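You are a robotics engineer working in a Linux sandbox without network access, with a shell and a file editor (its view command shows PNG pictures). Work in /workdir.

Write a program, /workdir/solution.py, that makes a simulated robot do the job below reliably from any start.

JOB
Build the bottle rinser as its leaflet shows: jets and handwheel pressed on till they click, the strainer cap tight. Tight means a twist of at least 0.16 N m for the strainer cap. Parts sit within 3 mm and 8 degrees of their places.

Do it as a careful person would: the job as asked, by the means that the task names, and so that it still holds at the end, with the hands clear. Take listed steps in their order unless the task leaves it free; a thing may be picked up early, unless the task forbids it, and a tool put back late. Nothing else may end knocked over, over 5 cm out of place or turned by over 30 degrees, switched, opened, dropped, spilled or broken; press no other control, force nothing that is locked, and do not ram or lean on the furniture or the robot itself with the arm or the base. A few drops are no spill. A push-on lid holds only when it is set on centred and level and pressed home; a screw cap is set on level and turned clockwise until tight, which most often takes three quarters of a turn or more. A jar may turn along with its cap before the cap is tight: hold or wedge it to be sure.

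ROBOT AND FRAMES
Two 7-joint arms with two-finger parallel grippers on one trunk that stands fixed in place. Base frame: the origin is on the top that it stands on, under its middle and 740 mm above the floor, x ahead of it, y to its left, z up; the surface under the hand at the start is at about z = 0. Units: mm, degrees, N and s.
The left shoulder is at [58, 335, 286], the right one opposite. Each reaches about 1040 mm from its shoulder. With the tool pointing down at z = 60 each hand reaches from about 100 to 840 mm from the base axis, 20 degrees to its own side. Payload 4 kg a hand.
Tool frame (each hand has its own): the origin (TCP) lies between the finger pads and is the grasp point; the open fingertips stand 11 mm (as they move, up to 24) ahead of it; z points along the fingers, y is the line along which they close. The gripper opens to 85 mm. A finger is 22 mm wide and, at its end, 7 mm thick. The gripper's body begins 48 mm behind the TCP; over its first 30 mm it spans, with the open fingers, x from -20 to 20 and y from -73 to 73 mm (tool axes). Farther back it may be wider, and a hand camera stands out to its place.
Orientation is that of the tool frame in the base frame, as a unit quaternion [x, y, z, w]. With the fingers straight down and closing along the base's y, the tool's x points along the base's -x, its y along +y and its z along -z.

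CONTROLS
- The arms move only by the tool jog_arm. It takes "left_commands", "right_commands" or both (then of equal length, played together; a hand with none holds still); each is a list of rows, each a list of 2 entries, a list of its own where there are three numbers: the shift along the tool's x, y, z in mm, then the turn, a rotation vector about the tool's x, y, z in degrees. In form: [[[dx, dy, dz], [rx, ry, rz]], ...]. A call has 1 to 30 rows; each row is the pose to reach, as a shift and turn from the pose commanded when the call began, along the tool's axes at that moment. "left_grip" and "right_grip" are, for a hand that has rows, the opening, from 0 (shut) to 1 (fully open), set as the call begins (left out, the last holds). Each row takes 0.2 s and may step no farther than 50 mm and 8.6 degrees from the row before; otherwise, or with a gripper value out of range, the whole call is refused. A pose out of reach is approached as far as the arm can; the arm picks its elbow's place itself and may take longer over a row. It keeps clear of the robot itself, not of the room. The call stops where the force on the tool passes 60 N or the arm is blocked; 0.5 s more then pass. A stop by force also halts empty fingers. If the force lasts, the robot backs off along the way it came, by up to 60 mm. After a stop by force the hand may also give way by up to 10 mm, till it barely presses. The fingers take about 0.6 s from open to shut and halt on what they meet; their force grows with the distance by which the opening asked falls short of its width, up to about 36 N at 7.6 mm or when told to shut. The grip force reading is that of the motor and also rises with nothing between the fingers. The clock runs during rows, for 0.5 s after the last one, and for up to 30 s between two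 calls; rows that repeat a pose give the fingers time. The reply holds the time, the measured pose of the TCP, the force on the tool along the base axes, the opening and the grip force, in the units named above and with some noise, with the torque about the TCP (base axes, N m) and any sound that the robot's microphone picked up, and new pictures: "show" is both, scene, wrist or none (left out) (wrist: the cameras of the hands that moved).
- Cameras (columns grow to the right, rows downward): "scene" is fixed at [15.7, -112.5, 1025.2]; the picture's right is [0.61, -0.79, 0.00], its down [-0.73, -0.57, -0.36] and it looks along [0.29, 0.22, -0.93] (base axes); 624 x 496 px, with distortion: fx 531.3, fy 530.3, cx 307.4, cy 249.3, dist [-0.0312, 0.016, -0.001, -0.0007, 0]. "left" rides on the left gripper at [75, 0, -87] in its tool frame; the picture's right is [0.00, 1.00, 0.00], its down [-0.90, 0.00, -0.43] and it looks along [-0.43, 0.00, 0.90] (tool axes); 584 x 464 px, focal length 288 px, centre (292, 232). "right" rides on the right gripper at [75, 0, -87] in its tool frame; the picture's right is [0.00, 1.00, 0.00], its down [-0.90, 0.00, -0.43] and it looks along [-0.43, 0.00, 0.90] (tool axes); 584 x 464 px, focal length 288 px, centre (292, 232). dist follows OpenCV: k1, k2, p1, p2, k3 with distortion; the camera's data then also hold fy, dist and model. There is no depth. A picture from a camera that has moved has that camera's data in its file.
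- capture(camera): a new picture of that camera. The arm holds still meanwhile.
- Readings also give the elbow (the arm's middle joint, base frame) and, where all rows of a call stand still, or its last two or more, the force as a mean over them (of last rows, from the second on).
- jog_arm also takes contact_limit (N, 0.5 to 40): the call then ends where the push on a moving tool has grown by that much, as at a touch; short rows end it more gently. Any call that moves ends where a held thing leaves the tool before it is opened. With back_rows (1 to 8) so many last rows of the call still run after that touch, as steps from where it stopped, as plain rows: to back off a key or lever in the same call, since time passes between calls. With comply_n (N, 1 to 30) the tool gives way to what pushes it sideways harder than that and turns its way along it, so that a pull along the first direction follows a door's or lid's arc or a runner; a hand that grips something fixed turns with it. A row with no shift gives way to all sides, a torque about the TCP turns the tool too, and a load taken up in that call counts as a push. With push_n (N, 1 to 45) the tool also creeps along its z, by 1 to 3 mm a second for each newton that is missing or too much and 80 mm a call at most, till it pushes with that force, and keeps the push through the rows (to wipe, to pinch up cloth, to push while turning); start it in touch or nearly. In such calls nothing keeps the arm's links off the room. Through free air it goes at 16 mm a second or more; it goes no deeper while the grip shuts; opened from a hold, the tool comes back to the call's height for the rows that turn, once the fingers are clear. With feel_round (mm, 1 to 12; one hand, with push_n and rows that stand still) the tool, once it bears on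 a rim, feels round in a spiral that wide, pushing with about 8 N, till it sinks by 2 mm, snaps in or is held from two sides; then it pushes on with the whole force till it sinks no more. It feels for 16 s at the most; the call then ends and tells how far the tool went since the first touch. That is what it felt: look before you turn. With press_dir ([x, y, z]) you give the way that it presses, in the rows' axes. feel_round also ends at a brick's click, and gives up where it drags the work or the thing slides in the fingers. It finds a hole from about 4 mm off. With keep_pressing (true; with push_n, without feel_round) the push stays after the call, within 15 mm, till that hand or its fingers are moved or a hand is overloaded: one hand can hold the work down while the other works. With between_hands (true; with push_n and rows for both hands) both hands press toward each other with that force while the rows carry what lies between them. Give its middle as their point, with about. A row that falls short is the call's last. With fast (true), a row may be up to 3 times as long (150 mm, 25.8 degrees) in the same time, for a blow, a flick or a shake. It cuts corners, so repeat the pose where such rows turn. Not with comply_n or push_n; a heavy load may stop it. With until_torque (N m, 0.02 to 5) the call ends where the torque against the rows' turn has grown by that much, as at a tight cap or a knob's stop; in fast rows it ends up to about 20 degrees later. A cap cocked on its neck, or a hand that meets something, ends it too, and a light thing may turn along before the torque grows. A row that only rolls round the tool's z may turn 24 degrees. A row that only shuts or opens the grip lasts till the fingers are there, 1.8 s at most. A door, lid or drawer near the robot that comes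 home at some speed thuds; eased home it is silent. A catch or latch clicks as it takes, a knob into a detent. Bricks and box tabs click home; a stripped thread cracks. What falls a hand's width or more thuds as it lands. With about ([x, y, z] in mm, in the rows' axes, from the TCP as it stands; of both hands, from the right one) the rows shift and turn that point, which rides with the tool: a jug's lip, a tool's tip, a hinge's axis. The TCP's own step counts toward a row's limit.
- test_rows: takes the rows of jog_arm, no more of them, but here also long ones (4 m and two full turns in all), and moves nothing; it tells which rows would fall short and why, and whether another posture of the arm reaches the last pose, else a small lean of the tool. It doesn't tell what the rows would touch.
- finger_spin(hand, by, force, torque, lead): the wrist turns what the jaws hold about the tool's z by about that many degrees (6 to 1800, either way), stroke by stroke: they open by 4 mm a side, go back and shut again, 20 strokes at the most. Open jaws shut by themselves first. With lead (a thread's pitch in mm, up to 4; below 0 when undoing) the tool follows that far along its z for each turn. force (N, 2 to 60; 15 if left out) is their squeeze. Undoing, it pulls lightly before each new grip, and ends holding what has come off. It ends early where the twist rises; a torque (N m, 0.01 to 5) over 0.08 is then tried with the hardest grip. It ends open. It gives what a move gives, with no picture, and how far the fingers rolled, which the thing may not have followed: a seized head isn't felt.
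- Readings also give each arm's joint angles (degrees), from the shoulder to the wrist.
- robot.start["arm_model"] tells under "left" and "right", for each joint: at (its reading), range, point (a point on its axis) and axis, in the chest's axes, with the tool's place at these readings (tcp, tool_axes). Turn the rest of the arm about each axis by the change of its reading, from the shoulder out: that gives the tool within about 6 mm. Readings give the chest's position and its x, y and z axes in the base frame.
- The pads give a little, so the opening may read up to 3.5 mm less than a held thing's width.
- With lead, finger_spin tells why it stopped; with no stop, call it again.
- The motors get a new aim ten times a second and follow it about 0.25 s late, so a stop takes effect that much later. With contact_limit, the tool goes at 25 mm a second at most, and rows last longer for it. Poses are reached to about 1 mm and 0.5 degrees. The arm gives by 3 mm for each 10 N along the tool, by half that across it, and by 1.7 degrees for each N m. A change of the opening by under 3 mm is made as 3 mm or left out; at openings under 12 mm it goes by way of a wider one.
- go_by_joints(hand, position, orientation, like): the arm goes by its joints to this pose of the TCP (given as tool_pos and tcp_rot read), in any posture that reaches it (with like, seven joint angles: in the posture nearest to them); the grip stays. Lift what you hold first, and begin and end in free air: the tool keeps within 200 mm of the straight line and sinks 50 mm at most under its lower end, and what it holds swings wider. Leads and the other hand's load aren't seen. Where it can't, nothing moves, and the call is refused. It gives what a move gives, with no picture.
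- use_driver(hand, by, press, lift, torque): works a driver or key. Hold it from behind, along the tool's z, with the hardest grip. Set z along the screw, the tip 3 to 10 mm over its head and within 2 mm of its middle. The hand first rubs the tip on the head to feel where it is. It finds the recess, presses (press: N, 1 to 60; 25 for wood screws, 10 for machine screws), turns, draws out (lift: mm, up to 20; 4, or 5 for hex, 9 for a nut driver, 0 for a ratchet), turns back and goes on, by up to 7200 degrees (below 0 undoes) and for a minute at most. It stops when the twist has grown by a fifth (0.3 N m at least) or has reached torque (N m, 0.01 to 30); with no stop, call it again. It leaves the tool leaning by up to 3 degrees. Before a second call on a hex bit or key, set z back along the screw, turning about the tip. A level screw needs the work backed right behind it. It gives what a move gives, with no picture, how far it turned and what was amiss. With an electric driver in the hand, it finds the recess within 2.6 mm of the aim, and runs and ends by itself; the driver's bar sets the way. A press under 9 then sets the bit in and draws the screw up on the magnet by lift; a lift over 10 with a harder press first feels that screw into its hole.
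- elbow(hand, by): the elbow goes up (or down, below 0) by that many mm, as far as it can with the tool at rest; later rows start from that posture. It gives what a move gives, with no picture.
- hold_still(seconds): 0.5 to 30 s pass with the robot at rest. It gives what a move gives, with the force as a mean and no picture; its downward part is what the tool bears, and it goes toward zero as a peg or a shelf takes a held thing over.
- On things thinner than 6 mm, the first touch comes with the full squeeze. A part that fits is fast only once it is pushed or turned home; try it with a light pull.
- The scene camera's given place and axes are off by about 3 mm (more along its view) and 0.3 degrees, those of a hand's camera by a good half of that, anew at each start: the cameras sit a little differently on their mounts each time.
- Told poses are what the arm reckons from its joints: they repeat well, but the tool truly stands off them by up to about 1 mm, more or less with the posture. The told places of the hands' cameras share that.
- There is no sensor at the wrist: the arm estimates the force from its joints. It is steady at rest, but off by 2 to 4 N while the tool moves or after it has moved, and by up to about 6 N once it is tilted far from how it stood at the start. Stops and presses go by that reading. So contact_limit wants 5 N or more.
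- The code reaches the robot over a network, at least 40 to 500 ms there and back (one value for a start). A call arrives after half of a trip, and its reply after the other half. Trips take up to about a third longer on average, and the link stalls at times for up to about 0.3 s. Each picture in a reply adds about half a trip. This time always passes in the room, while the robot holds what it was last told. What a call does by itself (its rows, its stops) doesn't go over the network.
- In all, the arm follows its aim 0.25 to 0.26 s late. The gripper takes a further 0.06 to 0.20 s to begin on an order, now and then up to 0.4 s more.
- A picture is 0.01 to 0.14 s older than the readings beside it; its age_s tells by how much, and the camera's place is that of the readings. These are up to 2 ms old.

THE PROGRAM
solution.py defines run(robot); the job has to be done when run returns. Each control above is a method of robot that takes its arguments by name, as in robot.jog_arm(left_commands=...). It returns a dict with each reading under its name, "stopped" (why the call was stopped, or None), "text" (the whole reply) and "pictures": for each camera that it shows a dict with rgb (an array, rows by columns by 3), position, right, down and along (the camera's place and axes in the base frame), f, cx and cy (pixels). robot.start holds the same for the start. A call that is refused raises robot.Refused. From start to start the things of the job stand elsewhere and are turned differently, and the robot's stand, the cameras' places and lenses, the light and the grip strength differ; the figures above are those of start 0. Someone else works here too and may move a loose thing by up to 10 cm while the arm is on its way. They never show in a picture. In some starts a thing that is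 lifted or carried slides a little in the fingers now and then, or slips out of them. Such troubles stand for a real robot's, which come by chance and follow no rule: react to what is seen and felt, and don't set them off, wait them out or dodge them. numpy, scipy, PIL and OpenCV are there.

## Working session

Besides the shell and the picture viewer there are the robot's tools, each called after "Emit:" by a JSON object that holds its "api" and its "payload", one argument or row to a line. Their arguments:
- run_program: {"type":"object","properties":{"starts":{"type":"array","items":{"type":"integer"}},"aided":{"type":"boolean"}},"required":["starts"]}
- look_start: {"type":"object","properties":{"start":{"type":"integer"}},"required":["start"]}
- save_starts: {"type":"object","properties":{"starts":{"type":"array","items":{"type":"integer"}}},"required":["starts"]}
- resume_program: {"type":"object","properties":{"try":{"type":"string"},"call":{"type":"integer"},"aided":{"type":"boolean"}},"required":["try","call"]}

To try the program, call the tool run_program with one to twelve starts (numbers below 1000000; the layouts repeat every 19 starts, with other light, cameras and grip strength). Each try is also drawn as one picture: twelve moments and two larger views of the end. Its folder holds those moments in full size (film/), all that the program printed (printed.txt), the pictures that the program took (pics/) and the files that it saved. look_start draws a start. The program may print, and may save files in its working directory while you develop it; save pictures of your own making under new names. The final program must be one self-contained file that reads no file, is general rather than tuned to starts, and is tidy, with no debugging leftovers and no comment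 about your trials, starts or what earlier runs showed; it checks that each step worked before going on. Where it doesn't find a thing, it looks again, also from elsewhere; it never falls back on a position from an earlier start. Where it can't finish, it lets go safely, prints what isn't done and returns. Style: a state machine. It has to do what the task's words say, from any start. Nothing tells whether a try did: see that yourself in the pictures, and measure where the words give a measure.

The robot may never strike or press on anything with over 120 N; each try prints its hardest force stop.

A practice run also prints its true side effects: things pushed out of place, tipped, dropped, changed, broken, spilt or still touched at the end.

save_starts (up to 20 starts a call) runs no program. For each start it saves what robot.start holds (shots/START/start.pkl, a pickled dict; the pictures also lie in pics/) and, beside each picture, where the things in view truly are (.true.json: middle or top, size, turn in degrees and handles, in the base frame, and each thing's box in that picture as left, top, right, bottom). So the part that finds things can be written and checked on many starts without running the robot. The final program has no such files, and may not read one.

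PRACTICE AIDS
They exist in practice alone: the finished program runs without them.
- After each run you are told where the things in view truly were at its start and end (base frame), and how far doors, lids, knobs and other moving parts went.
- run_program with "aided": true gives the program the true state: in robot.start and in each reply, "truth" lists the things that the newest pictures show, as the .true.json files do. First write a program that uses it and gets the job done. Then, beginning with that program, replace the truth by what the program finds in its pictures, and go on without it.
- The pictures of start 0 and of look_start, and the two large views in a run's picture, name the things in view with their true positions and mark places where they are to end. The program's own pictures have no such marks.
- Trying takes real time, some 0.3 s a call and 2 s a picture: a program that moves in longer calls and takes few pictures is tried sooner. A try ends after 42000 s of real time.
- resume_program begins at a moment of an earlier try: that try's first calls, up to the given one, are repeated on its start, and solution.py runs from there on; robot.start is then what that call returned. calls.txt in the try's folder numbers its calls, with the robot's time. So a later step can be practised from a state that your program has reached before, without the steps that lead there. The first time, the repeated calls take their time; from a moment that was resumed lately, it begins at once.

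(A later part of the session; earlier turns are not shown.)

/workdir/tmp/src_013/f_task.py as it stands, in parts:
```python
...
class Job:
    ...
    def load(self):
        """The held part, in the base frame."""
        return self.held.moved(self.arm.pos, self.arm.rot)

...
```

```bash
cd /workdir && cat devwrap.py && cat mk lg jl
```

```text
# ================================================================ DEV WRAPPER (not part of the final program)
import pickle, time, traceback, sys
_KN={'cup seal':'seal','neck cone':'cone','mesh strainer':'strainer','spray jet':'jet','strainer cap':'cap','valve handwheel':'handwheel'}
np.set_printoptions(precision=1,suppress=True,linewidth=200)
_LOG=[]; _S=dict(n=0,truth=[],t=0,file=None)
def _log(*a):
    line=' '.join(str(x) for x in a); _LOG.append(line)
    if _S['file']: _S['file'].write('%4d %6.1f %s\n'%(_S['n'],_S['t'],line)); _S['file'].flush()
def _err(th):
    tt=[t for t in _S['truth'] if _KN.get(t['name'])==th.kind]
    if not tt: return ''
    t=min(tt,key=lambda t:np.linalg.norm(th.centre-t['centre']))
    return 'err %s tilt %d/%d'%(th.centre-t['centre'],round(angle(th.axis,UP)),t['tilt'])
class _Rec:
    def __init__(s,robot):
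        s.robot=robot; s.start=robot.start; s.Refused=robot.Refused; s.calls=[]
    def __getattr__(s,name):
        def call(**k):
            _S['n']+=1
            try: r=getattr(s.robot,name)(**k)
            except s.Refused as e:
                s.calls.append((name,k,'REFUSED '+str(e))); _log('   REFUSED',name,str(e)[:200]); raise
            s.calls.append((name,k,{a:(b if a!='pictures' else {c:{x:y for x,y in p.items() if x!='rgb'} for c,p in b.items()}) for a,b in r.items()}))
            if r.get('truth') and name=='capture': _S['truth']=r['truth']
            _S['t']=r.get('t',_S['t'])
            if name!='capture':
                h=k.get('hand') or ('left' if 'left_commands' in k else 'right')
                ex=[l[:110] for l in r['text'].split('\n') if not l.startswith(('left_','right_','chest','t:','left joints','right joints','hardest','stops so'))]
                o={a:(round(b,2) if isinstance(b,float) else b) for a,b in k.items() if a not in('hand','like','position','orientation','press_dir') and not a.endswith('commands')}
                _log('     ',name[:3],h[0],o or '',r[h+'_tool_pos'],'F',r[h+'_ft_force'],'w',r[h+'_gripper_width'],ex or '')
            return r
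        return call
def _wrap(owner,name,after):
    get=(lambda:owner[name]) if isinstance(owner,dict) else (lambda:getattr(owner,name))
    f=get()
    def g(*a,**k):
        t0=time.process_time(); r=f(*a,**k); after(r,time.process_time()-t0,*a); return r
    if isinstance(owner,dict): owner[name]=g
    else: setattr(owner,name,g)
def _state(name):
    f=getattr(Job,name)
    def g(s):
        _log(name.upper(),s.arm.name,s.step and s.step.kind,s.step and s.step.place)
        _S.setdefault('count',{}); _S['count'][name]=_S['count'].get(name,0)+1
        if _S.get('hook'): _S['hook'](s,name)
        try: return f(s)
        except Trouble as e:
            _log('!! TROUBLE',e); raise
    setattr(Job,name,g)
for _st in State:
    if _st is not State.DONE: _state(_st.name.lower())
_wrap(Job,'plan_grasp',lambda g,dt,s:_log('   part',s.part.centre,'%.2f'%s.part.score,_err(s.part),'setbacks',s.part.setbacks,'| grasp',g and ('%.1f'%g.cost,g.direct,g.opening,'lean %d'%angle(g.rot[:,2],-UP),str(g.part.seen_from(g.pos,g.rot).pos)),'%.1fs'%dt))
_wrap(globals(),'held_pose',lambda h,dt,old,v,*a:_log('   held',h.pos,'pitch %.1f'%np.degrees(np.arctan2(h.axis[0],-h.axis[2])),'d',h.pos-old.pos,'%.1f'%angle(h.axis,old.axis),'score %.2f'%h.score,_err(h.moved(v.tool_pos,v.tool_rot)),'%.1fs'%dt))
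_wrap(globals(),'seated_pose',lambda p,dt,home,*a:_log('   seated',p.pos-home.pos,'tilt %.1f'%angle(p.axis,UP),'score %.2f'%p.score,_err(p),'%.1fs'%dt))
_wrap(Job,'locate_base',lambda ok,dt,s,*a:_log('   base',ok,s.base.pos,'yaw %.2f'%np.degrees(np.arctan2(s.base.rot[1,0],s.base.rot[0,0])),'score %.2f'%s.base.score))
_wrap(Job,'calibrate',lambda v,dt,s:_log('   calibrated',len(v),s.arm.mount[:3],np.degrees(s.arm.mount[3:]).round(2).tolist(),s.base.pos))
_wrap(Bench,'update',lambda r,dt,b,*a:_log('   update',{k:b.lacking(k) for k in COUNTS if b.lacking(k)},'%.1fs'%dt,*([(p.kind[:4],p.centre.round().astype(int).tolist(),round(p.score,2)) for p in b.loose] if len(a)<2 else [])))
def run(robot):
    rec=_Rec(robot); _S['file']=open('log.txt','w'); t0=time.time()
    try: Job(rec).run()
    except Exception:
        _log(traceback.format_exc()); print(traceback.format_exc()[-900:])
    finally:
        pickle.dump(({k:v for k,v in robot.start.items() if k!='pictures'},rec.calls),open('calls.pkl','wb'))
        print('calls',_S['n'],'t',_S['t'],'real %d cpu %d'%(time.time()-t0,time.process_time()),_S.get('count'))
#!/bin/bash
cd /workdir
if [ "$1" = final ]; then cat src/*.py > solution.py; else cat src/*.py devwrap.py > solution.py; fi
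python3 -m py_compile solution.py && wc -l solution.py
#!/bin/bash
# lg RUN from to : compact log;  B=1 brief (no jogs without stops, no base lines)
d=/workdir/runs/$1; [ -d $d ] || d=$(ls -d /workdir/runs/$1* | head -1)
awk -v a=${2:-0} -v b=${3:-99999} '$1>=a && $1<=b' $d/log.txt | grep -v "^ *[0-9]* *[0-9.]*       go_ [lr]  \[.*w [0-9.]* $" | sed -e "s/'contact_limit': /cl/; s/'[a-z]*_grip': /grip/; s/ (\(left\|right\) hand)//; s/the force on the tool changed by.*/touch/; s/the [a-z]* tool went since the first touch/went/; s/it sank and bears.*/sank/; s/the held thing left the tool.*/LEFT/; s/stopped in row/row/; s/   */ /g; s/^ //" | { if [ -n "$B" ]; then grep -v "jog [lr].* w [0-9.]* $" | grep -v " base True\| update {} [0-9.]*s$\| CHOOSE \| CARRY \| INSPECT \| RECOVER "; else cat; fi; } | cut -d' ' -f1,3- | cut -c1-${W:-170}
#!/bin/bash
# jl RUN kind [n]: brief log from the first PICK of a kind
a=$(grep "PICK.*$2" runs/$1/log.txt | head -1 | awk '{print $1}')
B=1 W=${W:-150} ./lg $1 ${4:-$a} 9999 | grep -v "update\|PICK\|EXAMINE\|LEAVE\|ENGAGE" | sed "s/'push_n': /p/; s/, 'feel_round': /f/; s/ setbacks / sb/; s/ [0-9.]*s$//; s/ score / /; s/ pitch / p/" | head -${3:-60}
```

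```bash
cd /workdir && cat src/b_shapes.py && cat dev.py
```

```text
# ---------------------------------------------------------------- shapes

class Lathe:
    """A body of revolution about z.

    A profile row is (radius, height, weight of the edge there, colour of the face that follows),
    going round counterclockwise.
    """

    def __init__(self, profile):
        self.rz = np.array([row[:2] for row in profile], float)
        self.edge_weights = [row[2] for row in profile]
        self.colours = [row[3] for row in profile]
        self.radius, self.height = self.rz.max(0)
        self.middle = np.array([0.0, 0.0, self.height / 2])
        solid = np.zeros((int(self.height * 4) + 9, int(self.radius * 4) + 9), np.uint8)
        cv2.fillPoly(solid, [np.round(self.rz * 4 + 4).astype(np.int32)], 1)
        solid[:, :4] = solid[:, 4:5]
        self.solid = cv2.erode(solid, np.ones((3, 3), np.uint8)) > 0
        self.skin = self.faces(1.2)[0]
        self.seen = {}

    def sides(self):
        for a, b, colour in zip(self.rz, np.roll(self.rz, -1, 0), self.colours):
            if a[0] + b[0] > 0:
                yield a, b, unit((b[1] - a[1], a[0] - b[0])), colour

    @staticmethod
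    def circle(r, z, step):
        count = max(8, 4 * int(np.ceil(np.pi * r / 2 / step)))
        spokes = heading(np.arange(count) * 360.0 / count)
        return r * spokes + z * UP, spokes

    def faces(self, step):
        points, normals, colours = [], [], []
        for a, b, normal, colour in self.sides():
            count = int(np.ceil(np.linalg.norm(b - a) / step))
            for r, z in a + (np.arange(count)[:, None] + 0.5) / count * (b - a):
                ring, spokes = self.circle(r, z, step)
                points.append(ring)
                normals.append(normal[0] * spokes + normal[1] * UP)
                colours += [colour] * len(ring)
        return np.concatenate(points), np.concatenate(normals), np.array(colours)

    def visible(self, points, eye):
        reach = np.arange(1.0, np.hypot(2 * self.radius, self.height), 1.0)
        path = points[:, None] + unit(eye - points)[:, None] * reach[:, None]
        row = np.clip(np.round(path[..., 2] * 4 + 4).astype(int), 0, self.solid.shape[0] - 1)
        col = np.clip(np.round(np.hypot(path[..., 0], path[..., 1]) * 4 + 4).astype(int), 0, self.solid.shape[1] - 1)
        return ~self.solid[row, col].any(1)

    def trace(self, eye):
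        """The edges and coloured faces that an eye in the x-z plane sees."""
        step = 2.5
        points, tangents, weights = [], [], []
        for (r, z), weight in zip(self.rz, self.edge_weights):
            if weight:
                ring, spokes = self.circle(r, z, min(step, r / 3))
                points.append(ring)
                tangents.append(np.cross(UP, spokes))
                weights.append(np.full(len(ring), weight))
        for a, b, normal, _ in self.sides():
            count = int(round(np.linalg.norm(b - a) / step))
            if normal[0] < 0.1 or not count:
                continue
            r, z = (a + (np.arange(count)[:, None] + 0.5) / count * (b - a)).T
            cosine = (r - normal[1] * (eye[2] - z) / normal[0]) / max(eye[0], 1e-6)
            keep = np.abs(cosine) < 1
            for sign in (-1, 1):
                spokes = heading(sign * np.degrees(np.arccos(cosine[keep])))
                points.append(r[keep, None] * spokes + z[keep, None] * UP)
                tangents.append(normal[0] * UP - normal[1] * spokes)
                weights.append(np.ones(len(spokes)))
        points, tangents, weights = map(np.concatenate, (points, tangents, weights))
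        keep = self.visible(points, eye)
        spots, normals, colours = self.faces(4.0)
        facing = np.sum(normals * unit(eye - spots), 1)
        shown = (facing > 0.4) & (colours != "")
        shown[shown] = self.visible(spots[shown], eye)
        return points[keep], tangents[keep], weights[keep], spots[shown], colours[shown]

    def outline(self, eye):
        """Edge points, their tangents and weights, then face points and their colours."""
        offset = eye - self.middle
        key = int(round(angle(offset, UP) / 2)), int(round(6 * np.log(np.linalg.norm(offset))))
        if key not in self.seen:
            tilt = np.radians(2.0 * key[0])
            self.seen[key] = self.trace(self.middle + np.exp(key[1] / 6) * np.array([np.sin(tilt), 0, np.cos(tilt)]))
        points, tangents, weights, spots, colours = self.seen[key]
        spin = frame(UP, eye).T
        return points @ spin, tangents @ spin, weights, spots @ spin, colours


class Wire:
    """A shape made of straight edges, with bodies of revolution standing on it."""

    def __init__(self, corners, step, posts=()):
        corners = np.array(corners, float)
        points, tangents = [], []
        for a, b in zip(corners, np.roll(corners, -1, 0)):
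            count = int(np.linalg.norm(b - a) / step)
            points.append(a + (np.arange(count)[:, None] + 0.5) / count * (b - a))
            tangents.append(np.tile(unit(b - a), (count, 1)))
        self.corners, self.posts = corners, posts
        self.points, self.tangents = np.concatenate(points), np.concatenate(tangents)
        self.middle = corners.mean(0)

    def outline(self, eye):
        found = [(self.points, self.tangents, np.full(len(self.points), 0.5 if self.posts else 1.0))]
        for post, place in self.posts:
            points, tangents, weights = post.outline(eye - place)[:3]
            found.append((points + place, tangents, weights))
        return tuple(map(np.concatenate, zip(*found))) + (np.zeros((0, 3)), np.array([]))


def rectangle(dx, dy, z=0.0):
    return [(-dx, -dy, z), (dx, -dy, z), (dx, dy, z), (-dx, dy, z)]


# The base's frame lies in the middle of its plate's top, the board's in the middle of its top.
PLATE_Z, RACK_Z, BOARD_Z = 38.0, 28.0, 12.0
BOSS = Lathe([(0, 0, 0, ""), (9, 0, 0.5, ""), (9, 11.7, 0.5, ""), (8, 12.2, 0, ""), (4.1, 12.2, 1, ""), (4.1, 2, 0, ""),
              (0, 2, 0, "")])
HOUSING = Lathe([(0, 0, 0, ""), (19.1, 0, 0.5, ""), (19.1, 11.5, 0.5, ""), (12.7, 12, 0, ""), (12.7, 21.4, 0.7, ""),
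                 (12, 22.4, 0, ""), (10.2, 22.4, 0.7, ""), (10.2, 4, 0, ""), (0, 4, 0, "")])
STEM = Lathe([(0, 0, 0, ""), (3.5, 0, 0.5, ""), (3.5, 9.7, 1, ""), (0, 9.7, 0, "")])
BOSS_PLACES = [np.array([x, y, 0.0]) for x in (42.95, -42.95) for y in (70.75, -15.15)]
HOUSING_PLACE = np.array([44.85, -87.7, 0.0])
STEM_PLACE = np.array([-42.85, -87.7, 10.0])


def base_shape(fitted=()):
    """The base with parts (shape, place) fitted on it; each stands in for what it covers."""
    bare = [(BOSS, place) for place in BOSS_PLACES] + [(HOUSING, HOUSING_PLACE), (STEM, STEM_PLACE)]
    posts = {tuple(place[:2]): (shape, place) for shape, place in [*bare, *fitted]}
    return Wire(rectangle(81.5, 112.4, -1.5), 4.0, list(posts.values()))


SHAPES = {
    "strainer": Lathe([(5.6, 0, 1, "pale"), (9, 0, 1, ""), (9, 3.7, 0.5, ""), (8.6, 3.7, 0, "dim"), (8.6, 30.3, 0, ""),
                       (9, 30.3, 0.5, ""), (9, 34, 1, "pale"), (5.6, 34, 1, "dim")]),
    "cap": Lathe([(13.5, 0, 1, ""), (17.2, 0, 1, "dark"), (17.2, 26, 0.7, ""), (15.3, 28, 0.4, "plain"), (0, 28, 0, ""),
                  (0, 24, 0, "dark"), (13.5, 24, 0, "dark")]),
    "handwheel": Lathe([(3.5, 0, 0.3, "red"), (9.5, 0, 0.6, "red"), (9.5, 10, 0, "red"), (17.3, 10, 1, "red"),
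                        (17.3, 22, 1, "red"), (0, 22, 0, ""), (0, 11, 0, ""), (3.5, 11, 0, "")]),
    "seal": Lathe([(10.4, 0, 0, "blue"), (16.2, 0, 0, ""), (16.7, 0.4, 1, "blue"), (17, 8.5, 1, ""), (16.4, 9, 0, "blue"),
                   (10.4, 9, 0, ""), (9.3, 8.1, 0.5, "blue"), (9.4, 1.5, 0.4, "")]),
    "cone": Lathe([(9.2, 0, 0.3, "white"), (17.3, 0, 0.7, "white"), (26, 12.5, 0.2, "white"), (26, 28, 1, "white"),
                   (23, 28, 1, ""), (23, 14, 0, ""), (15.5, 5, 0, ""), (9.2, 5, 0.7, "")]),
    "jet": Lathe([(0, 0, 0, ""), (3.6, 0, 0.3, ""), (3.6, 11, 0, "grey"), (12, 11, 1, "grey"), (12, 14, 0.7, "grey"),
                  (9.5, 15.5, 0, "grey"), (6.5, 15.5, 0, "grey"), (6.5, 67, 1, "orange"), (6.9, 74.5, 0, "orange"),
                  (2.6, 80, 0.7, ""), (0, 80, 0, "")]),
    "base": base_shape(),
    "board": Wire(rectangle(130, 350), 10.0),
    "leaflet": Wire([(0, -210, 2), (188, -210, 262), (188, 210, 262), (0, 210, 2)], 8.0),
}


class Thing:
    """A shape at a pose."""

    def __init__(self, kind, pos, rot, shape=None):
        self.kind, self.shape = kind, shape or SHAPES[kind]
        self.pos, self.rot = np.array(pos, float), np.array(rot, float)
        self.score, self.setbacks = 0.0, 0

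    @classmethod
    def about(cls, kind, centre, axis):
        return cls(kind, centre - SHAPES[kind].middle[2] * axis, frame(axis))

    @property
    def axis(self):
        return self.rot[:, 2]

    @property
    def centre(self):
        return self.at(self.shape.middle)

    def at(self, local):
        return self.pos + np.asarray(local, float) @ self.rot.T

    def moved(self, pos, rot):
        return Thing(self.kind, pos + rot @ self.pos, rot @ self.rot, self.shape)

    def seen_from(self, pos, rot):
        return self.moved(-pos @ rot, rot.T)

    def shifted(self, shift):
        return Thing(self.kind, self.pos + shift, self.rot, self.shape)

    def flipped(self):
        return Thing.about(self.kind, self.centre, -self.axis)

    def hides(self, points, eye):
        """Which points a part hides from an eye, taking it as a row of balls."""
        height = self.shape.height
        radius = 8.0 if self.kind == "jet" else self.shape.radius + 1
        heights = np.linspace(min(radius, height / 2), max(height - radius, height / 2), int(height / radius) + 1)
        balls = self.pos + heights[:, None] * self.axis
        return (segment_distance(balls[:, None], eye, points) < radius).any(0)

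    def outline(self, eye):
        points, tangents, weights, spots, colours = self.shape.outline((eye - self.pos) @ self.rot)
        return self.at(points), tangents @ self.rot.T, weights, self.at(spots), colours


def finger_reach(width):
    """How far the fingertips stand ahead of the TCP at an opening."""
    return np.sqrt(57.5 ** 2 - (width / 2 - 5.7) ** 2) - 33.0


def finger_boxes(width, opened=None):
    """Boxes (low and high corner, tool frame) round pads, fingers and links, from one opening to a wider one."""
    opened = opened or width
    tip, inner, outer = finger_reach(width), width / 2, opened / 2
    boxes = [((-11, inner, tip - 37.5), (11, outer + 7.5, tip)),
             ((-8, outer + 7.5, tip - 37.5), (8, outer + 13, tip - 8)),
             ((-15, inner, tip - 48), (15, outer + 22, tip - 37.5)),
             ((-19, min(inner, 10), -50), (19, outer + 36, tip - 45)),
             ((-20, 0, -98), (20, max(68, outer + 32), -50))]
    boxes += [((lo[0], -hi[1], lo[2]), (hi[0], -lo[1], hi[2])) for lo, hi in boxes]
    return np.array(boxes, float)


WRIST_BOXES = np.array([((-35, -35, -200), (35, 35, -98)), ((-57, -19, -123), (-30, 19, -84)),
                        ((60, -16, -118), (97, 16, -82)), ((35, -46, -172), (82, 46, -143))], float)
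import pickle,time,glob,json,sys
from tools import *
import os
for f in sorted(glob.glob('/workdir/src/*.py')): exec(compile(open(f).read(),f,'exec'))
np.set_printoptions(precision=2,suppress=True,linewidth=170)
def load(f):
    V,T=pickle.load(open(f,'rb')); M={h:np.zeros(6) for h in HANDS}; out=[]
    for v in V:
        w=View(v['pic'],M[v['hand']],np.array(v['pos']),Rotation.from_quat(v['quat']).as_matrix(),v['w']); w.name=v['name']; w.hand=v['hand']; w.pic=v['pic']; out.append(w)
    return out,T,M
KN={'cup seal':'seal','neck cone':'cone','mesh strainer':'strainer','spray jet':'jet','strainer cap':'cap','valve handwheel':'handwheel'}
def draw(view,things,box=None,s=4,half=None,margin=2.0,gamma=0.8):
    im=(255*(bgr(view.pic)/255.)**gamma).astype(np.uint8)
    if half:
        c=view.project(things[0].centre); box=(int(c[0])-half,int(c[1])-half,int(c[0])+half,int(c[1])+half)
    if box is None: box=(0,0,im.shape[1],im.shape[0])
    M=np.array([[s,0,-box[0]*s+(s-1)/2],[0,s,-box[1]*s+(s-1)/2]],float)
    im=cv2.warpAffine(im,M,((box[2]-box[0])*s,(box[3]-box[1])*s),flags=cv2.INTER_CUBIC)
    for t in things:
        for u in view.trace(t,margin=margin)[1]:
            p=M@np.r_[u,1]; cv2.circle(im,(int(p[0]*8),int(p[1]*8)),8 if s>1 else 4,(255,0,255) if t.kind!='handwheel' else (0,255,0),-1,cv2.LINE_AA,3)
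    return im
def ringfit(pairs,kind,place,r,z,shape,reach=1.5,free=(1,1,1,1)):
    # pairs: (view,thing); returns refined x,y,z,r of one edge circle
    x=np.array([place[0],place[1],place[2]+z,r],float)
    for it in range(5):
        A=[];b=[];w=[]
        for v,t in pairs:
            ring0,sp=Lathe.circle(r,z,1.5)
            vis=shape.visible(ring0,(v.pos-t.pos)@t.rot-place)
            P=t.at(x[:3]+x[3]*sp); k=vis&v.shows(P)
            if k.sum()<4: continue
            P=P[k]; sp=sp[k]; uv=v.project(P)
            n=unit(v.project(P+0.1*np.cross(UP,sp)@t.rot.T)-uv)[:,::-1]*(1,-1)
            off,cl=v.edges(kind,uv,n,reach)
            J=[np.sum((v.project(P+0.01*d@t.rot.T)-uv)*n,1)*100 for d in (np.eye(3)[0],np.eye(3)[1],UP,sp)]
            A.append(np.stack(J,1)*free); b.append(off); w.append(cl)
        if not A: return None
        A,b,w=map(np.concatenate,(A,b,w)); ww=w/(1+(b/0.8)**2)**2
        x+=np.linalg.solve(A.T*ww@A+np.eye(4)*0.5,A.T*ww@b)
    return x.round(2).tolist(), len(b), round(float(w.mean()),2), round(float(np.median(np.abs(b[w>0.3]))),2)
def calib(V,T):
    c=[t for t in T if t['name']=='rinser base'][0]['centre']
    for h in HANDS:
        b=fit(Thing('base',[c[0]-11,c[1],38],np.eye(3)),[v for v in V if v.hand==h and v.name=='base'],[20,20,3,.05,.05,5],(6,6,4,4,3,3,2,2,2,2),calibrate=True)
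    for v in V: v.refresh()
    return b
class Run:
    """Recorded run: views by call number."""
    def __init__(s,name):
        s.dir=sorted(glob.glob(f'/workdir/runs/{name}*'))[0] if not os.path.isdir(name) else name
        s.start,s.calls=pickle.load(open(s.dir+'/calls.pkl','rb'))
        s.mount={h:np.zeros(6) for h in HANDS}
        files=sorted([f for f in glob.glob(s.dir+'/pics/*.png') if not os.path.basename(f).startswith('000_')],key=lambda f:int(os.path.basename(f).split('_')[0]))
        s.files=dict(zip([i+1 for i,c in enumerate(s.calls) if c[0]=='capture'],files))
        for l in open(s.dir+'/log.txt'):
            m=re.search(r'^ *(\d+).*calibrated \d+ \[(.*?)\] \[(.*?)\]',l)
            if m:
                h=s.calls[int(m[1])-1][1]['camera']
                s.mount[h][:]=np.r_[np.array(m[2].replace(',',' ').split(),float),np.radians(np.array(m[3].split(','),float))]
    def reading(s,n):
        for i in range(n-1,-1,-1):
            r=s.calls[i][2]
            if isinstance(r,dict) and 'left_tool_pos' in r: return r
        return s.start
    def truth(s,n): return s.calls[n-1][2].get('truth',[])
    def view(s,n):
        name,k,r=s.calls[n-1]; assert name=='capture',name
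        h=k['camera']; p=dict(r['pictures'][h]); p['rgb']=cv2.imread(s.files[n])[:,:,::-1]
        q=s.reading(n)
        C=np.stack([p[k] for k in('right','down','along')],1); rot=Rotation.from_matrix(C@np.array([[0,-0.9028,-0.43],[1,0,0],[0,-0.43,0.9028]]).T).as_matrix()
        v=View(p,s.mount[h],p['position']-rot@(75.05,0.2,-87.7),rot,q[h+'_gripper_width'])
        v.pic=p; v.hand=h; v.n=n
        return v
def heldthing(kind,pos,pitch): return Thing(kind,pos,frame(np.array([np.sin(np.radians(pitch)),0,-np.cos(np.radians(pitch))])))
class Stop(Exception): pass
class Replay:
    class Refused(Exception): pass
    def __init__(s,run,until=10**9): s.run=run; s.start=run.start; s.n=0; s.until=until
    def __getattr__(s,name):
        def call(**k):
            if s.n>=s.until: raise Stop()
            nm,kk,r=s.run.calls[s.n]; s.n+=1
            if nm!=name: print('DIVERGED at',s.n,name,'recorded',nm); raise Stop()
            if isinstance(r,str): raise s.Refused(r)
            r=dict(r)
            if name=='capture':
                h=kk['camera']; r['pictures']={h:dict(r['pictures'][h],rgb=cv2.imread(s.run.files[s.n])[:,:,::-1])}
            return r
        return call
def replay(name,until):
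    R=Run(name); J=Job(Replay(R,until))
    try: J.run()
    except Stop: pass
    return J,R
def topview(J,views=(),s=1):
    h=J.bench.terrain().heights
    im=cv2.applyColorMap(np.clip(h*2.5,0,255).astype(np.uint8),cv2.COLORMAP_TURBO)
    im[J.bench.barred]//=2
    return np.ascontiguousarray(im[::-1,::-1][100:500,100:800])
def sub(f,a,b):
    f='/workdir/src/'+[x for x in sorted(os.listdir('/workdir/src')) if x[0]==f][0] if len(f)==1 else f
    s=open(f).read(); assert s.count(a)==1,(f,a,s.count(a)); open(f,'w').write(s.replace(a,b))
```

```bash
cd /workdir && ls runs | tail -12; grep -l "60 N" runs/013*/log.txt; grep -n "60 N" runs/013*/log.txt | cut -c1-260; for d in runs/013*; do echo $d $(grep -c REFUSED $d/log.txt); done; grep -h REFUSED runs/01[23]*/log.txt | cut -c13-200 | sort | uniq -c | sort -rn | head
```

```text
011_start0
012_start1
012_start16
012_start2
012_start7
013_start1
013_start18
013_start3
013_start4
013_start5
013_start6
013_start7
runs/013_start18/log.txt
runs/013_start18/log.txt:389: 349  761.5       jog l {'push_n': 32} [285.3, 70.6, 70.1] F [1.2, 0.7, -5.1] w 17.5 ['stopped in row 7 (left hand): the force on the tool passed its limit at 60 N (the readings are from after the ']
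runs/013_start1 0
runs/013_start18 0
runs/013_start3 0
runs/013_start4 3
runs/013_start5 0
runs/013_start6 0
runs/013_start7 23
     28    REFUSED go_by_joints it found no way there; nothing moved
```

```bash
cd /workdir && ./lg 013_start18 325 372; python3 - <<'E'
import pickle
s,c=pickle.load(open('runs/013_start18/calls.pkl','rb'))
print(c[348][1]['press_dir']); print(c[348][2]['text'][:900])
E
```

```text
325 jog l {cl10} [106.6, 240.4, 34.5] F [0.5, -1.3, 1.3] w 52.1 
326 jog l {cl8} [106.9, 239.6, 26.4] F [0.8, 0.1, 0.4] w 52.1 
327 jog l {grip0.38} [107.1, 239.7, 27.0] F [1.3, -0.1, 1.6] w 32.5 
328 jog l {cl20} [107.1, 239.5, 39.0] F [1.0, -1.4, 0.2] w 32.5 
329 jog l [107.1, 239.7, 83.1] F [0.7, -1.0, -0.6] w 32.5 
330 held [-10.2 -0.1 26.4] pitch 40.1 d [-0. -0.1 0. ] 0.0 score 0.94 err [1. 1. 0.7] tilt 0/0 0.0s
330 CARRY left seal [-43. 70.8]
332 INSERT left seal [-43. 70.8]
333 held [-10.1 0.1 26.5] pitch 40.1 d [0.1 0.2 0.1] 0.0 score 0.97 err [0.5 0.8 0.3] tilt 0/0 0.0s
333 base True [327.3 -0.2 36.1] yaw 0.84 score 0.77
334 jog l {cl10} [292.0, 73.0, 87.7] F [0.2, 1.4, 0.2] w 32.5 
335 held [-10.2 0.2 26.5] pitch 40.1 d [-0. 0.1 -0. ] 0.0 score 0.97 err [ 0.7 1. -0.6] tilt 0/0 0.0s
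336 jog l {cl10} [290.8, 72.7, 81.1] F [-0.3, 1.6, -0.1] w 32.5 
337 jog l {cl10} [291.8, 72.7, 74.6] F [-0.1, 2.9, 1.6] w 32.5 
337 LEAVE left seal [-43. 70.8]
338 jog l {grip0.51} [291.7, 73.0, 73.2] F [0.0, 2.6, 0.0] w 43.0 
339 jog l [291.5, 72.9, 97.7] F [0.1, 2.2, -0.6] w 43.0 
339 EXAMINE left seal [-43. 70.8]
343 base True [328.5 0.7 37.4] yaw 0.45 score 0.83
343 seated [-0.9 -1. 10.3] tilt 2.1 score 0.96 err [ 1. 1.1 -0.7] tilt 2/5 0.1s
343 SECURE left seal [-43. 70.8]
344 jog l {grip0.27} [315.6, 120.4, 138.3] F [0.3, -1.6, 0.1] w 23.1 
346 base True [328.4 1. 38.2] yaw 1.01 score 0.72
347 jog l {cl10} [283.0, 70.5, 87.6] F [0.5, -0.5, 1.2] w 23.1 
348 jog l {cl7} [284.3, 70.5, 82.5] F [-0.5, -0.1, 1.2] w 23.1 ['row 5: touch
349 jog l {'push_n': 32} [285.3, 70.6, 70.1] F [1.2, 0.7, -5.1] w 17.5 ['row 7: the force on the tool passed its limit at 60 N (the readings are from after the ']
350 jog l [285.1, 70.6, 75.3] F [-1.3, -1.4, 0.3] w 23.1 ['row 2: LEFT
351 jog l [285.7, 70.5, 98.5] F [0.4, -0.5, -0.3] w 23.1 
351 EXAMINE left seal [-43. 70.8]
355 base True [328.7 0.5 37.8] yaw 0.45 score 0.82
355 seated [ 0.1 -0.4 -1. ] tilt 2.4 score 0.97 err [ 1.4 0.7 -0.5] tilt 2/0 0.1s
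355 CHOOSE left seal [-43. 70.8]
355 INSPECT left cone [ 43. -15.2]
359 update {} 0.1s
359 PICK left cone [ 43. -15.2]
359 part [474.7 322.6 25.5] 0.92 err [-0.3 1.6 -0.5] tilt 1/0 setbacks 0 | grasp ('0.9', True, 70.0, 'lean 1', '[ 0. 0. 34.3]') 2.7s
360 jog l {grip0.82} [505.4, 356.4, 122.0] F [0.4, -1.7, -1.5] w 70.0 
364 jog l {cl10} [474.9, 322.6, 53.2] F [0.0, -0.4, 0.4] w 70.0 
365 jog l {cl8} [474.4, 322.1, 46.1] F [1.0, -0.8, 0.5] w 70.0 
366 jog l {grip0.56} [474.4, 322.1, 46.1] F [1.0, -0.8, 0.7] w 51.4 
367 jog l {cl20} [474.6, 321.9, 58.1] F [-0.7, -1.0, 0.2] w 51.4 
368 jog l [474.6, 322.0, 90.8] F [-0.4, -0.8, 0.8] w 51.4 
369 held [-0.8 0. 34.5] pitch 0.0 d [-0.4 0. -0. ] 0.3 score 0.71 err [ 0.8 1.7 -0.9] tilt 1/0 0.0s
369 CARRY left cone [ 43. -15.2]
370 INSERT left cone [ 43. -15.2]
371 held [-0.7 0.1 34.5] pitch 0.1 d [ 0.1 0.1 -0. ] 0.2 score 0.65 err [ 1.3 0.9 -0.7] tilt 0/1 0.0s
371 base True [328.6 -0.3 38.5] yaw 0.49 score 0.85
372 jog l {cl10} [370.0, -15.5, 96.6] F [-1.1, -1.8, 0.6] w 51.4 
[-0.0003459463783113618, -0.0019696946973219156, 0.9999980003099523]
t: 761.5
left_tool_pos: [285.3, 70.6, 70.1]
left_tcp_rot: [0.172, 0.985, 0.001, 0.002]
left_ft_force: [1.2, 0.7, -5.1]
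left_mean force: [0.05, 2.23, 14.57]
left_ft_torque: [-0.21, 0.13, 0.08]
left_gripper_width: 17.5
left_grip_force: 12.9
left_joint angles: [46.2, 28.0, -3.6, 124.3, 4.1, 27.7, 146.8]
left_elbow: [200.1, 190.8, 656.9]
right_tool_pos: [330.0, -430.3, 299.7]
right_tcp_rot: [-0.707, 0.707, -0.002, 0.001]
right_ft_force: [-0.2, -1.0, 1.0]
right_mean force: [-0.17, -0.88, 1.07]
right_ft_torque: [0.13, -0.02, -0.19]
right_gripper_width: 22.4
right_grip_force: 0.1
right_joint angles: [-11.0, -2.0, 9.4, 109.9, 0.3, 71.7, -69.7]
right_elbow: [46.0, -332.9, 705.9]
left joints allow a turn about the tool's z of: [90.0, -360.0]
chest position: [0.2, 0.0, 285.6]
chest axes: [[1.0, 0.0, 0.0001], [0.0, 1.0, 0.0], [-0.0001, 0.0, 1.0]]
stops so far: 1, the hardest at 60 N
stopped in row 7
```

```bash
cd /workdir && python3 - <<'E'
import pickle,numpy as np
np.set_printoptions(precision=0,suppress=True,linewidth=200)
for run in ('013_start7','013_start4'):
    s,c=pickle.load(open(f'runs/{run}/calls.pkl','rb'))
    last=None;prev=False
    for i,(n,k,r) in enumerate(c):
        if isinstance(r,str):
            h=k['hand']
            if not prev: print(run,'AT',np.array(last[h+'_tool_pos']),np.array(last[h+'_joint angles']),last[h+'_gripper_width'])
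            print('   ',i+1,'refused ->',np.array(k['position']),np.array(k['like'])); prev=True
        else:
            if prev and n=='go_by_joints': print('   ',i+1,'ok ->',np.array(k['position']),np.array(k['like']),np.array(r[k['hand']+'_joint angles']))
            if n=='go_by_joints': prev=False
            if 'left_tool_pos' in r: last=r
E
```

```text
013_start7 AT [ 125. -132.  142.] [ -31.  -44. -166.  141.   49.   54.  173.] 16.3
    72 refused -> [210. -85. 320.] [ 34. -32. -43. 138.  27.  33. 165.]
    75 ok -> [ 169. -105.  257.] [  -0.  -12. -118.  142.   52.   59.  142.] [   1.  -13. -115.  142.   52.   58.  143.]
013_start7 AT [ 169. -105.  257.] [   1.  -13. -115.  142.   52.   58.  143.] 16.3
    76 refused -> [299. -26. 143.] [ 67.  25.  -3. 114.  31.  48.  60.]
    77 refused -> [234. -65. 240.] [ 24.   1. -57. 127.  36.  49. 117.]
    78 refused -> [266. -46. 212.] [ 44.  12. -31. 118.  32.  53.  91.]
    79 refused -> [299. -26. 183.] [ 66.  21.  -4. 111.  28.  55.  65.]
    80 refused -> [266. -46. 272.] [ 40.   6. -33. 111.  26.  62. 101.]
    83 refused -> [ 269. -389.  102.] [-20.  26.   0. 126.  -4.  50.  -5.]
    84 refused -> [ 244. -318.  186.] [-18.  10. -29. 126.   7.  64.  39.]
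    85 refused -> [ 244. -318.  246.] [-23.   3. -31. 119.   4.  76.  44.]
    86 refused -> [ 219. -247.  229.] [-15.  -3. -60. 127.  12.  67.  84.]
    87 refused -> [ 244. -318.  336.] [-29.  -3. -34. 106.   2.  94.  50.]
    90 refused -> [ 272. -376.  102.] [  8.  26.  20. 126.  -5.  51.  17.]
    91 refused -> [ 221. -240.  239.] [  4.   5. -50. 123.  17.  75.  91.]
    92 refused -> [ 247. -308.  191.] [  5.  13. -14. 123.   9.  69.  55.]
    93 refused -> [ 247. -308.  251.] [  3.   7. -15. 116.   7.  81.  58.]
    94 refused -> [ 272. -376.  142.] [  9.  21.  21. 124.  -3.  59.  16.]
    97 refused -> [ 329. -361.  102.] [ 10.  26.  -3. 126.  25.  47.  28.]
    98 refused -> [ 329. -361.  142.] [  9.  21.  -5. 123.  23.  54.  32.]
    99 refused -> [ 289. -297.  196.] [  2.  10. -34. 126.  25.  63.  71.]
    100 refused -> [ 329. -361.  202.] [  7.  14.  -6. 118.  20.  66.  37.]
    101 refused -> [ 289. -297.  256.] [ -3.   3. -37. 119.  20.  73.  80.]
    104 refused -> [ 272. -371.  102.] [-20.  27. -21. 126.  17.  52.  -3.]
    105 ok -> [ 195. -171.  318.] [  -9.   12. -117.  122.   37.   93.  111.] [  -5.   13. -115.  122.   38.   94.  109.]
013_start7 AT [ 329. -196.  170.] [-36.  22. -28. 132. -42.  46. -91.] 13.7
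    488 refused -> [320.  99. 153.] [  -0.   55.  -38.  132. -119.   42. -165.]
    489 ok -> [322.  25. 198.] [ -13.   44.  -36.  136.  -99.   44. -147.] [ -12.   43.  -35.  136.  -98.   45. -147.]
013_start4 AT [384.  44. 318.] [ -4.  34. -26. 104. -64.  69. 132.] 12.8
    467 refused -> [ 301. -222.   88.] [ 17.  34.   0. 115.  -7.  57. -11.]
    468 ok -> [384.  45. 358.] [ -5.  30. -26. 102. -63.  72. 126.] [ -5.  30. -26. 102. -63.  72. 126.]
013_start4 AT [384.  44. 358.] [ -5.  30. -26. 102. -63.  72. 126.] 12.8
    469 refused -> [ 301. -222.   88.] [ 17.  34.   0. 115.  -7.  57. -11.]
    470 ok -> [343. -89. 323.] [  3.  21. -12.  94. -33.  88.  46.] [  3.  21. -11.  94. -33.  88.  47.]
013_start4 AT [ 310. -222.   84.] [  48.   40.   47.  117.  -33.   64. -159.] 12.8
    722 refused -> [376. -34. 336.] [  4.  27.   1. 107. -64.  89. -42.]
    723 ok -> [ 343. -128.  320.] [  30.   24.   33.   94.  -39.  103. -114.] [  30.   24.   33.   94.  -39.  103. -114.]
```

```bash
cd /workdir && python3 - <<'E'
import pickle,numpy as np,glob
np.set_printoptions(precision=1,suppress=True,linewidth=200)
for run in sorted(glob.glob('runs/013*')):
    try: s,c=pickle.load(open(f'{run}/calls.pkl','rb'))
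    except Exception: continue
    for i,(n,k,r) in enumerate(c):
        if k.get('push_n') in (32,40) and not isinstance(r,str):
            h='left' if 'left_commands' in k else 'right'
            p=c[i-1][2]
            print(run[9:],i+1,h[0],k['push_n'],'d',np.array(r[h+'_tool_pos'])-p[h+'_tool_pos'],'F',np.array(r[h+'_ft_force']),'mean',r.get(h+'_mean force'),'w',r[h+'_gripper_width'],r[h+'_grip_force'],'dt %.1f'%(r['t']-p['t']))
E
```

```text
start18 231 l 32 d [  0.   -0.8 -12.4] F [-4.5  1.4 20. ] mean [-3.65, 2.68, 21.48] w 23.1 2.1 dt 2.2
start18 269 r 32 d [  0.1   2.3 -14.7] F [-6.3 -4.4 31.4] mean [-3.67, -2.55, 19.65] w 23.1 3.7 dt 2.2
start18 309 l 32 d [  0.2  -2.  -12.6] F [-4.7  1.8 35. ] mean [-1.76, 1.39, 21.89] w 24.8 10.6 dt 2.2
start18 349 l 32 d [  1.    0.1 -12.4] F [ 1.2  0.7 -5.1] mean [0.05, 2.23, 14.57] w 17.5 12.9 dt 2.0
start3 176 r 32 d [-0.2  1.6 -2.3] F [-4.4 -5.8 31.3] mean [-3.3, -4.67, 25.74] w 23.6 5.0 dt 2.4
start3 188 r 40 d [  1.2   0.8 -15.5] F [-4.3 -6.9 38.3] mean [-2.52, -5.44, 24.96] w 24.4 7.6 dt 2.4
start3 227 l 32 d [  0.3  -0.4 -10.6] F [-2.   3.4 19.2] mean [-2.85, 4.02, 22.07] w 24.0 2.9 dt 2.4
start3 265 l 32 d [  0.7  -0.7 -14.3] F [ 0.1  4.1 28.7] mean [0.37, 3.47, 20.95] w 23.6 3.0 dt 2.4
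start3 303 l 32 d [ 1.  -0.5 -1.9] F [-1.5  4.5 32.3] mean [-1.69, 2.4, 27.21] w 24.0 5.1 dt 2.4
start3 315 l 40 d [  0.2  -0.2 -14.8] F [-3.5  5.4 40.6] mean [-1.52, 3.55, 25.55] w 24.4 6.1 dt 2.4
start4 178 l 32 d [  0.3  -0.5 -12. ] F [-4.   2.4 16.6] mean [-5.19, 3.08, 23.81] w 23.6 3.8 dt 2.3
start4 214 l 32 d [  0.4  -1.6 -12.2] F [-5.9  5.2 31.2] mean [-4.67, 3.49, 22.01] w 24.4 4.3 dt 2.3
start4 253 r 32 d [ -0.1   1.5 -12.4] F [-5.6 -3.6 30.2] mean [-4.3, -2.3, 21.08] w 24.4 4.7 dt 2.3
start4 294 l 32 d [  0.5  -1.7 -11.9] F [-2.2  1.8 28.6] mean [-1.52, 1.96, 21.21] w 22.0 2.8 dt 2.3
start6 174 l 32 d [  0.2  -1.3 -13.8] F [-5.2  6.6 31.2] mean [-3.06, 4.27, 20.31] w 23.9 6.1 dt 2.6
start6 213 r 32 d [ 0.9  0.3 -9.5] F [-4.7 -4.1 21.5] mean [-4.73, -3.85, 26.22] w 24.9 4.4 dt 3.0
start6 225 r 40 d [ 0.   1.1 -5.8] F [-9.5 -8.5 41.8] mean [-6.91, -7.09, 31.34] w 23.9 3.4 dt 2.5
start6 263 l 32 d [ -0.4  -0.5 -13.9] F [-2.4  3.3 32.4] mean [-1.24, 1.83, 20.61] w 23.9 4.4 dt 2.4
start6 302 l 32 d [ 0.3 -1.1 -3.3] F [-4.4  2.7 30.3] mean [-2.92, 2.74, 26.72] w 23.2 5.2 dt 3.0
start6 314 l 40 d [  0.2   0.3 -11.7] F [-3.1  5.5 39. ] mean [-2.09, 4.03, 27.56] w 22.8 3.2 dt 2.4
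start7 243 l 32 d [  1.5  -2.6 -13.3] F [1.2 2.3 8.4] mean [-3.2, 4.05, 18.73] w 23.7 0.1 dt 2.9
start7 282 r 32 d [  0.7   0.6 -13.6] F [-4.6 -7.2 29. ] mean [-3.17, -5.58, 20.19] w 20.7 3.6 dt 2.4
start7 324 l 32 d [  0.9  -1.1 -12.3] F [-4.3  6.7 30.8] mean [-1.92, 5.22, 21.61] w 23.3 4.3 dt 2.4
start7 363 l 32 d [  0.5  -0.5 -14.4] F [-3.7  4.5 31.9] mean [-3.61, 3.47, 20.5] w 24.1 3.0 dt 2.4
```

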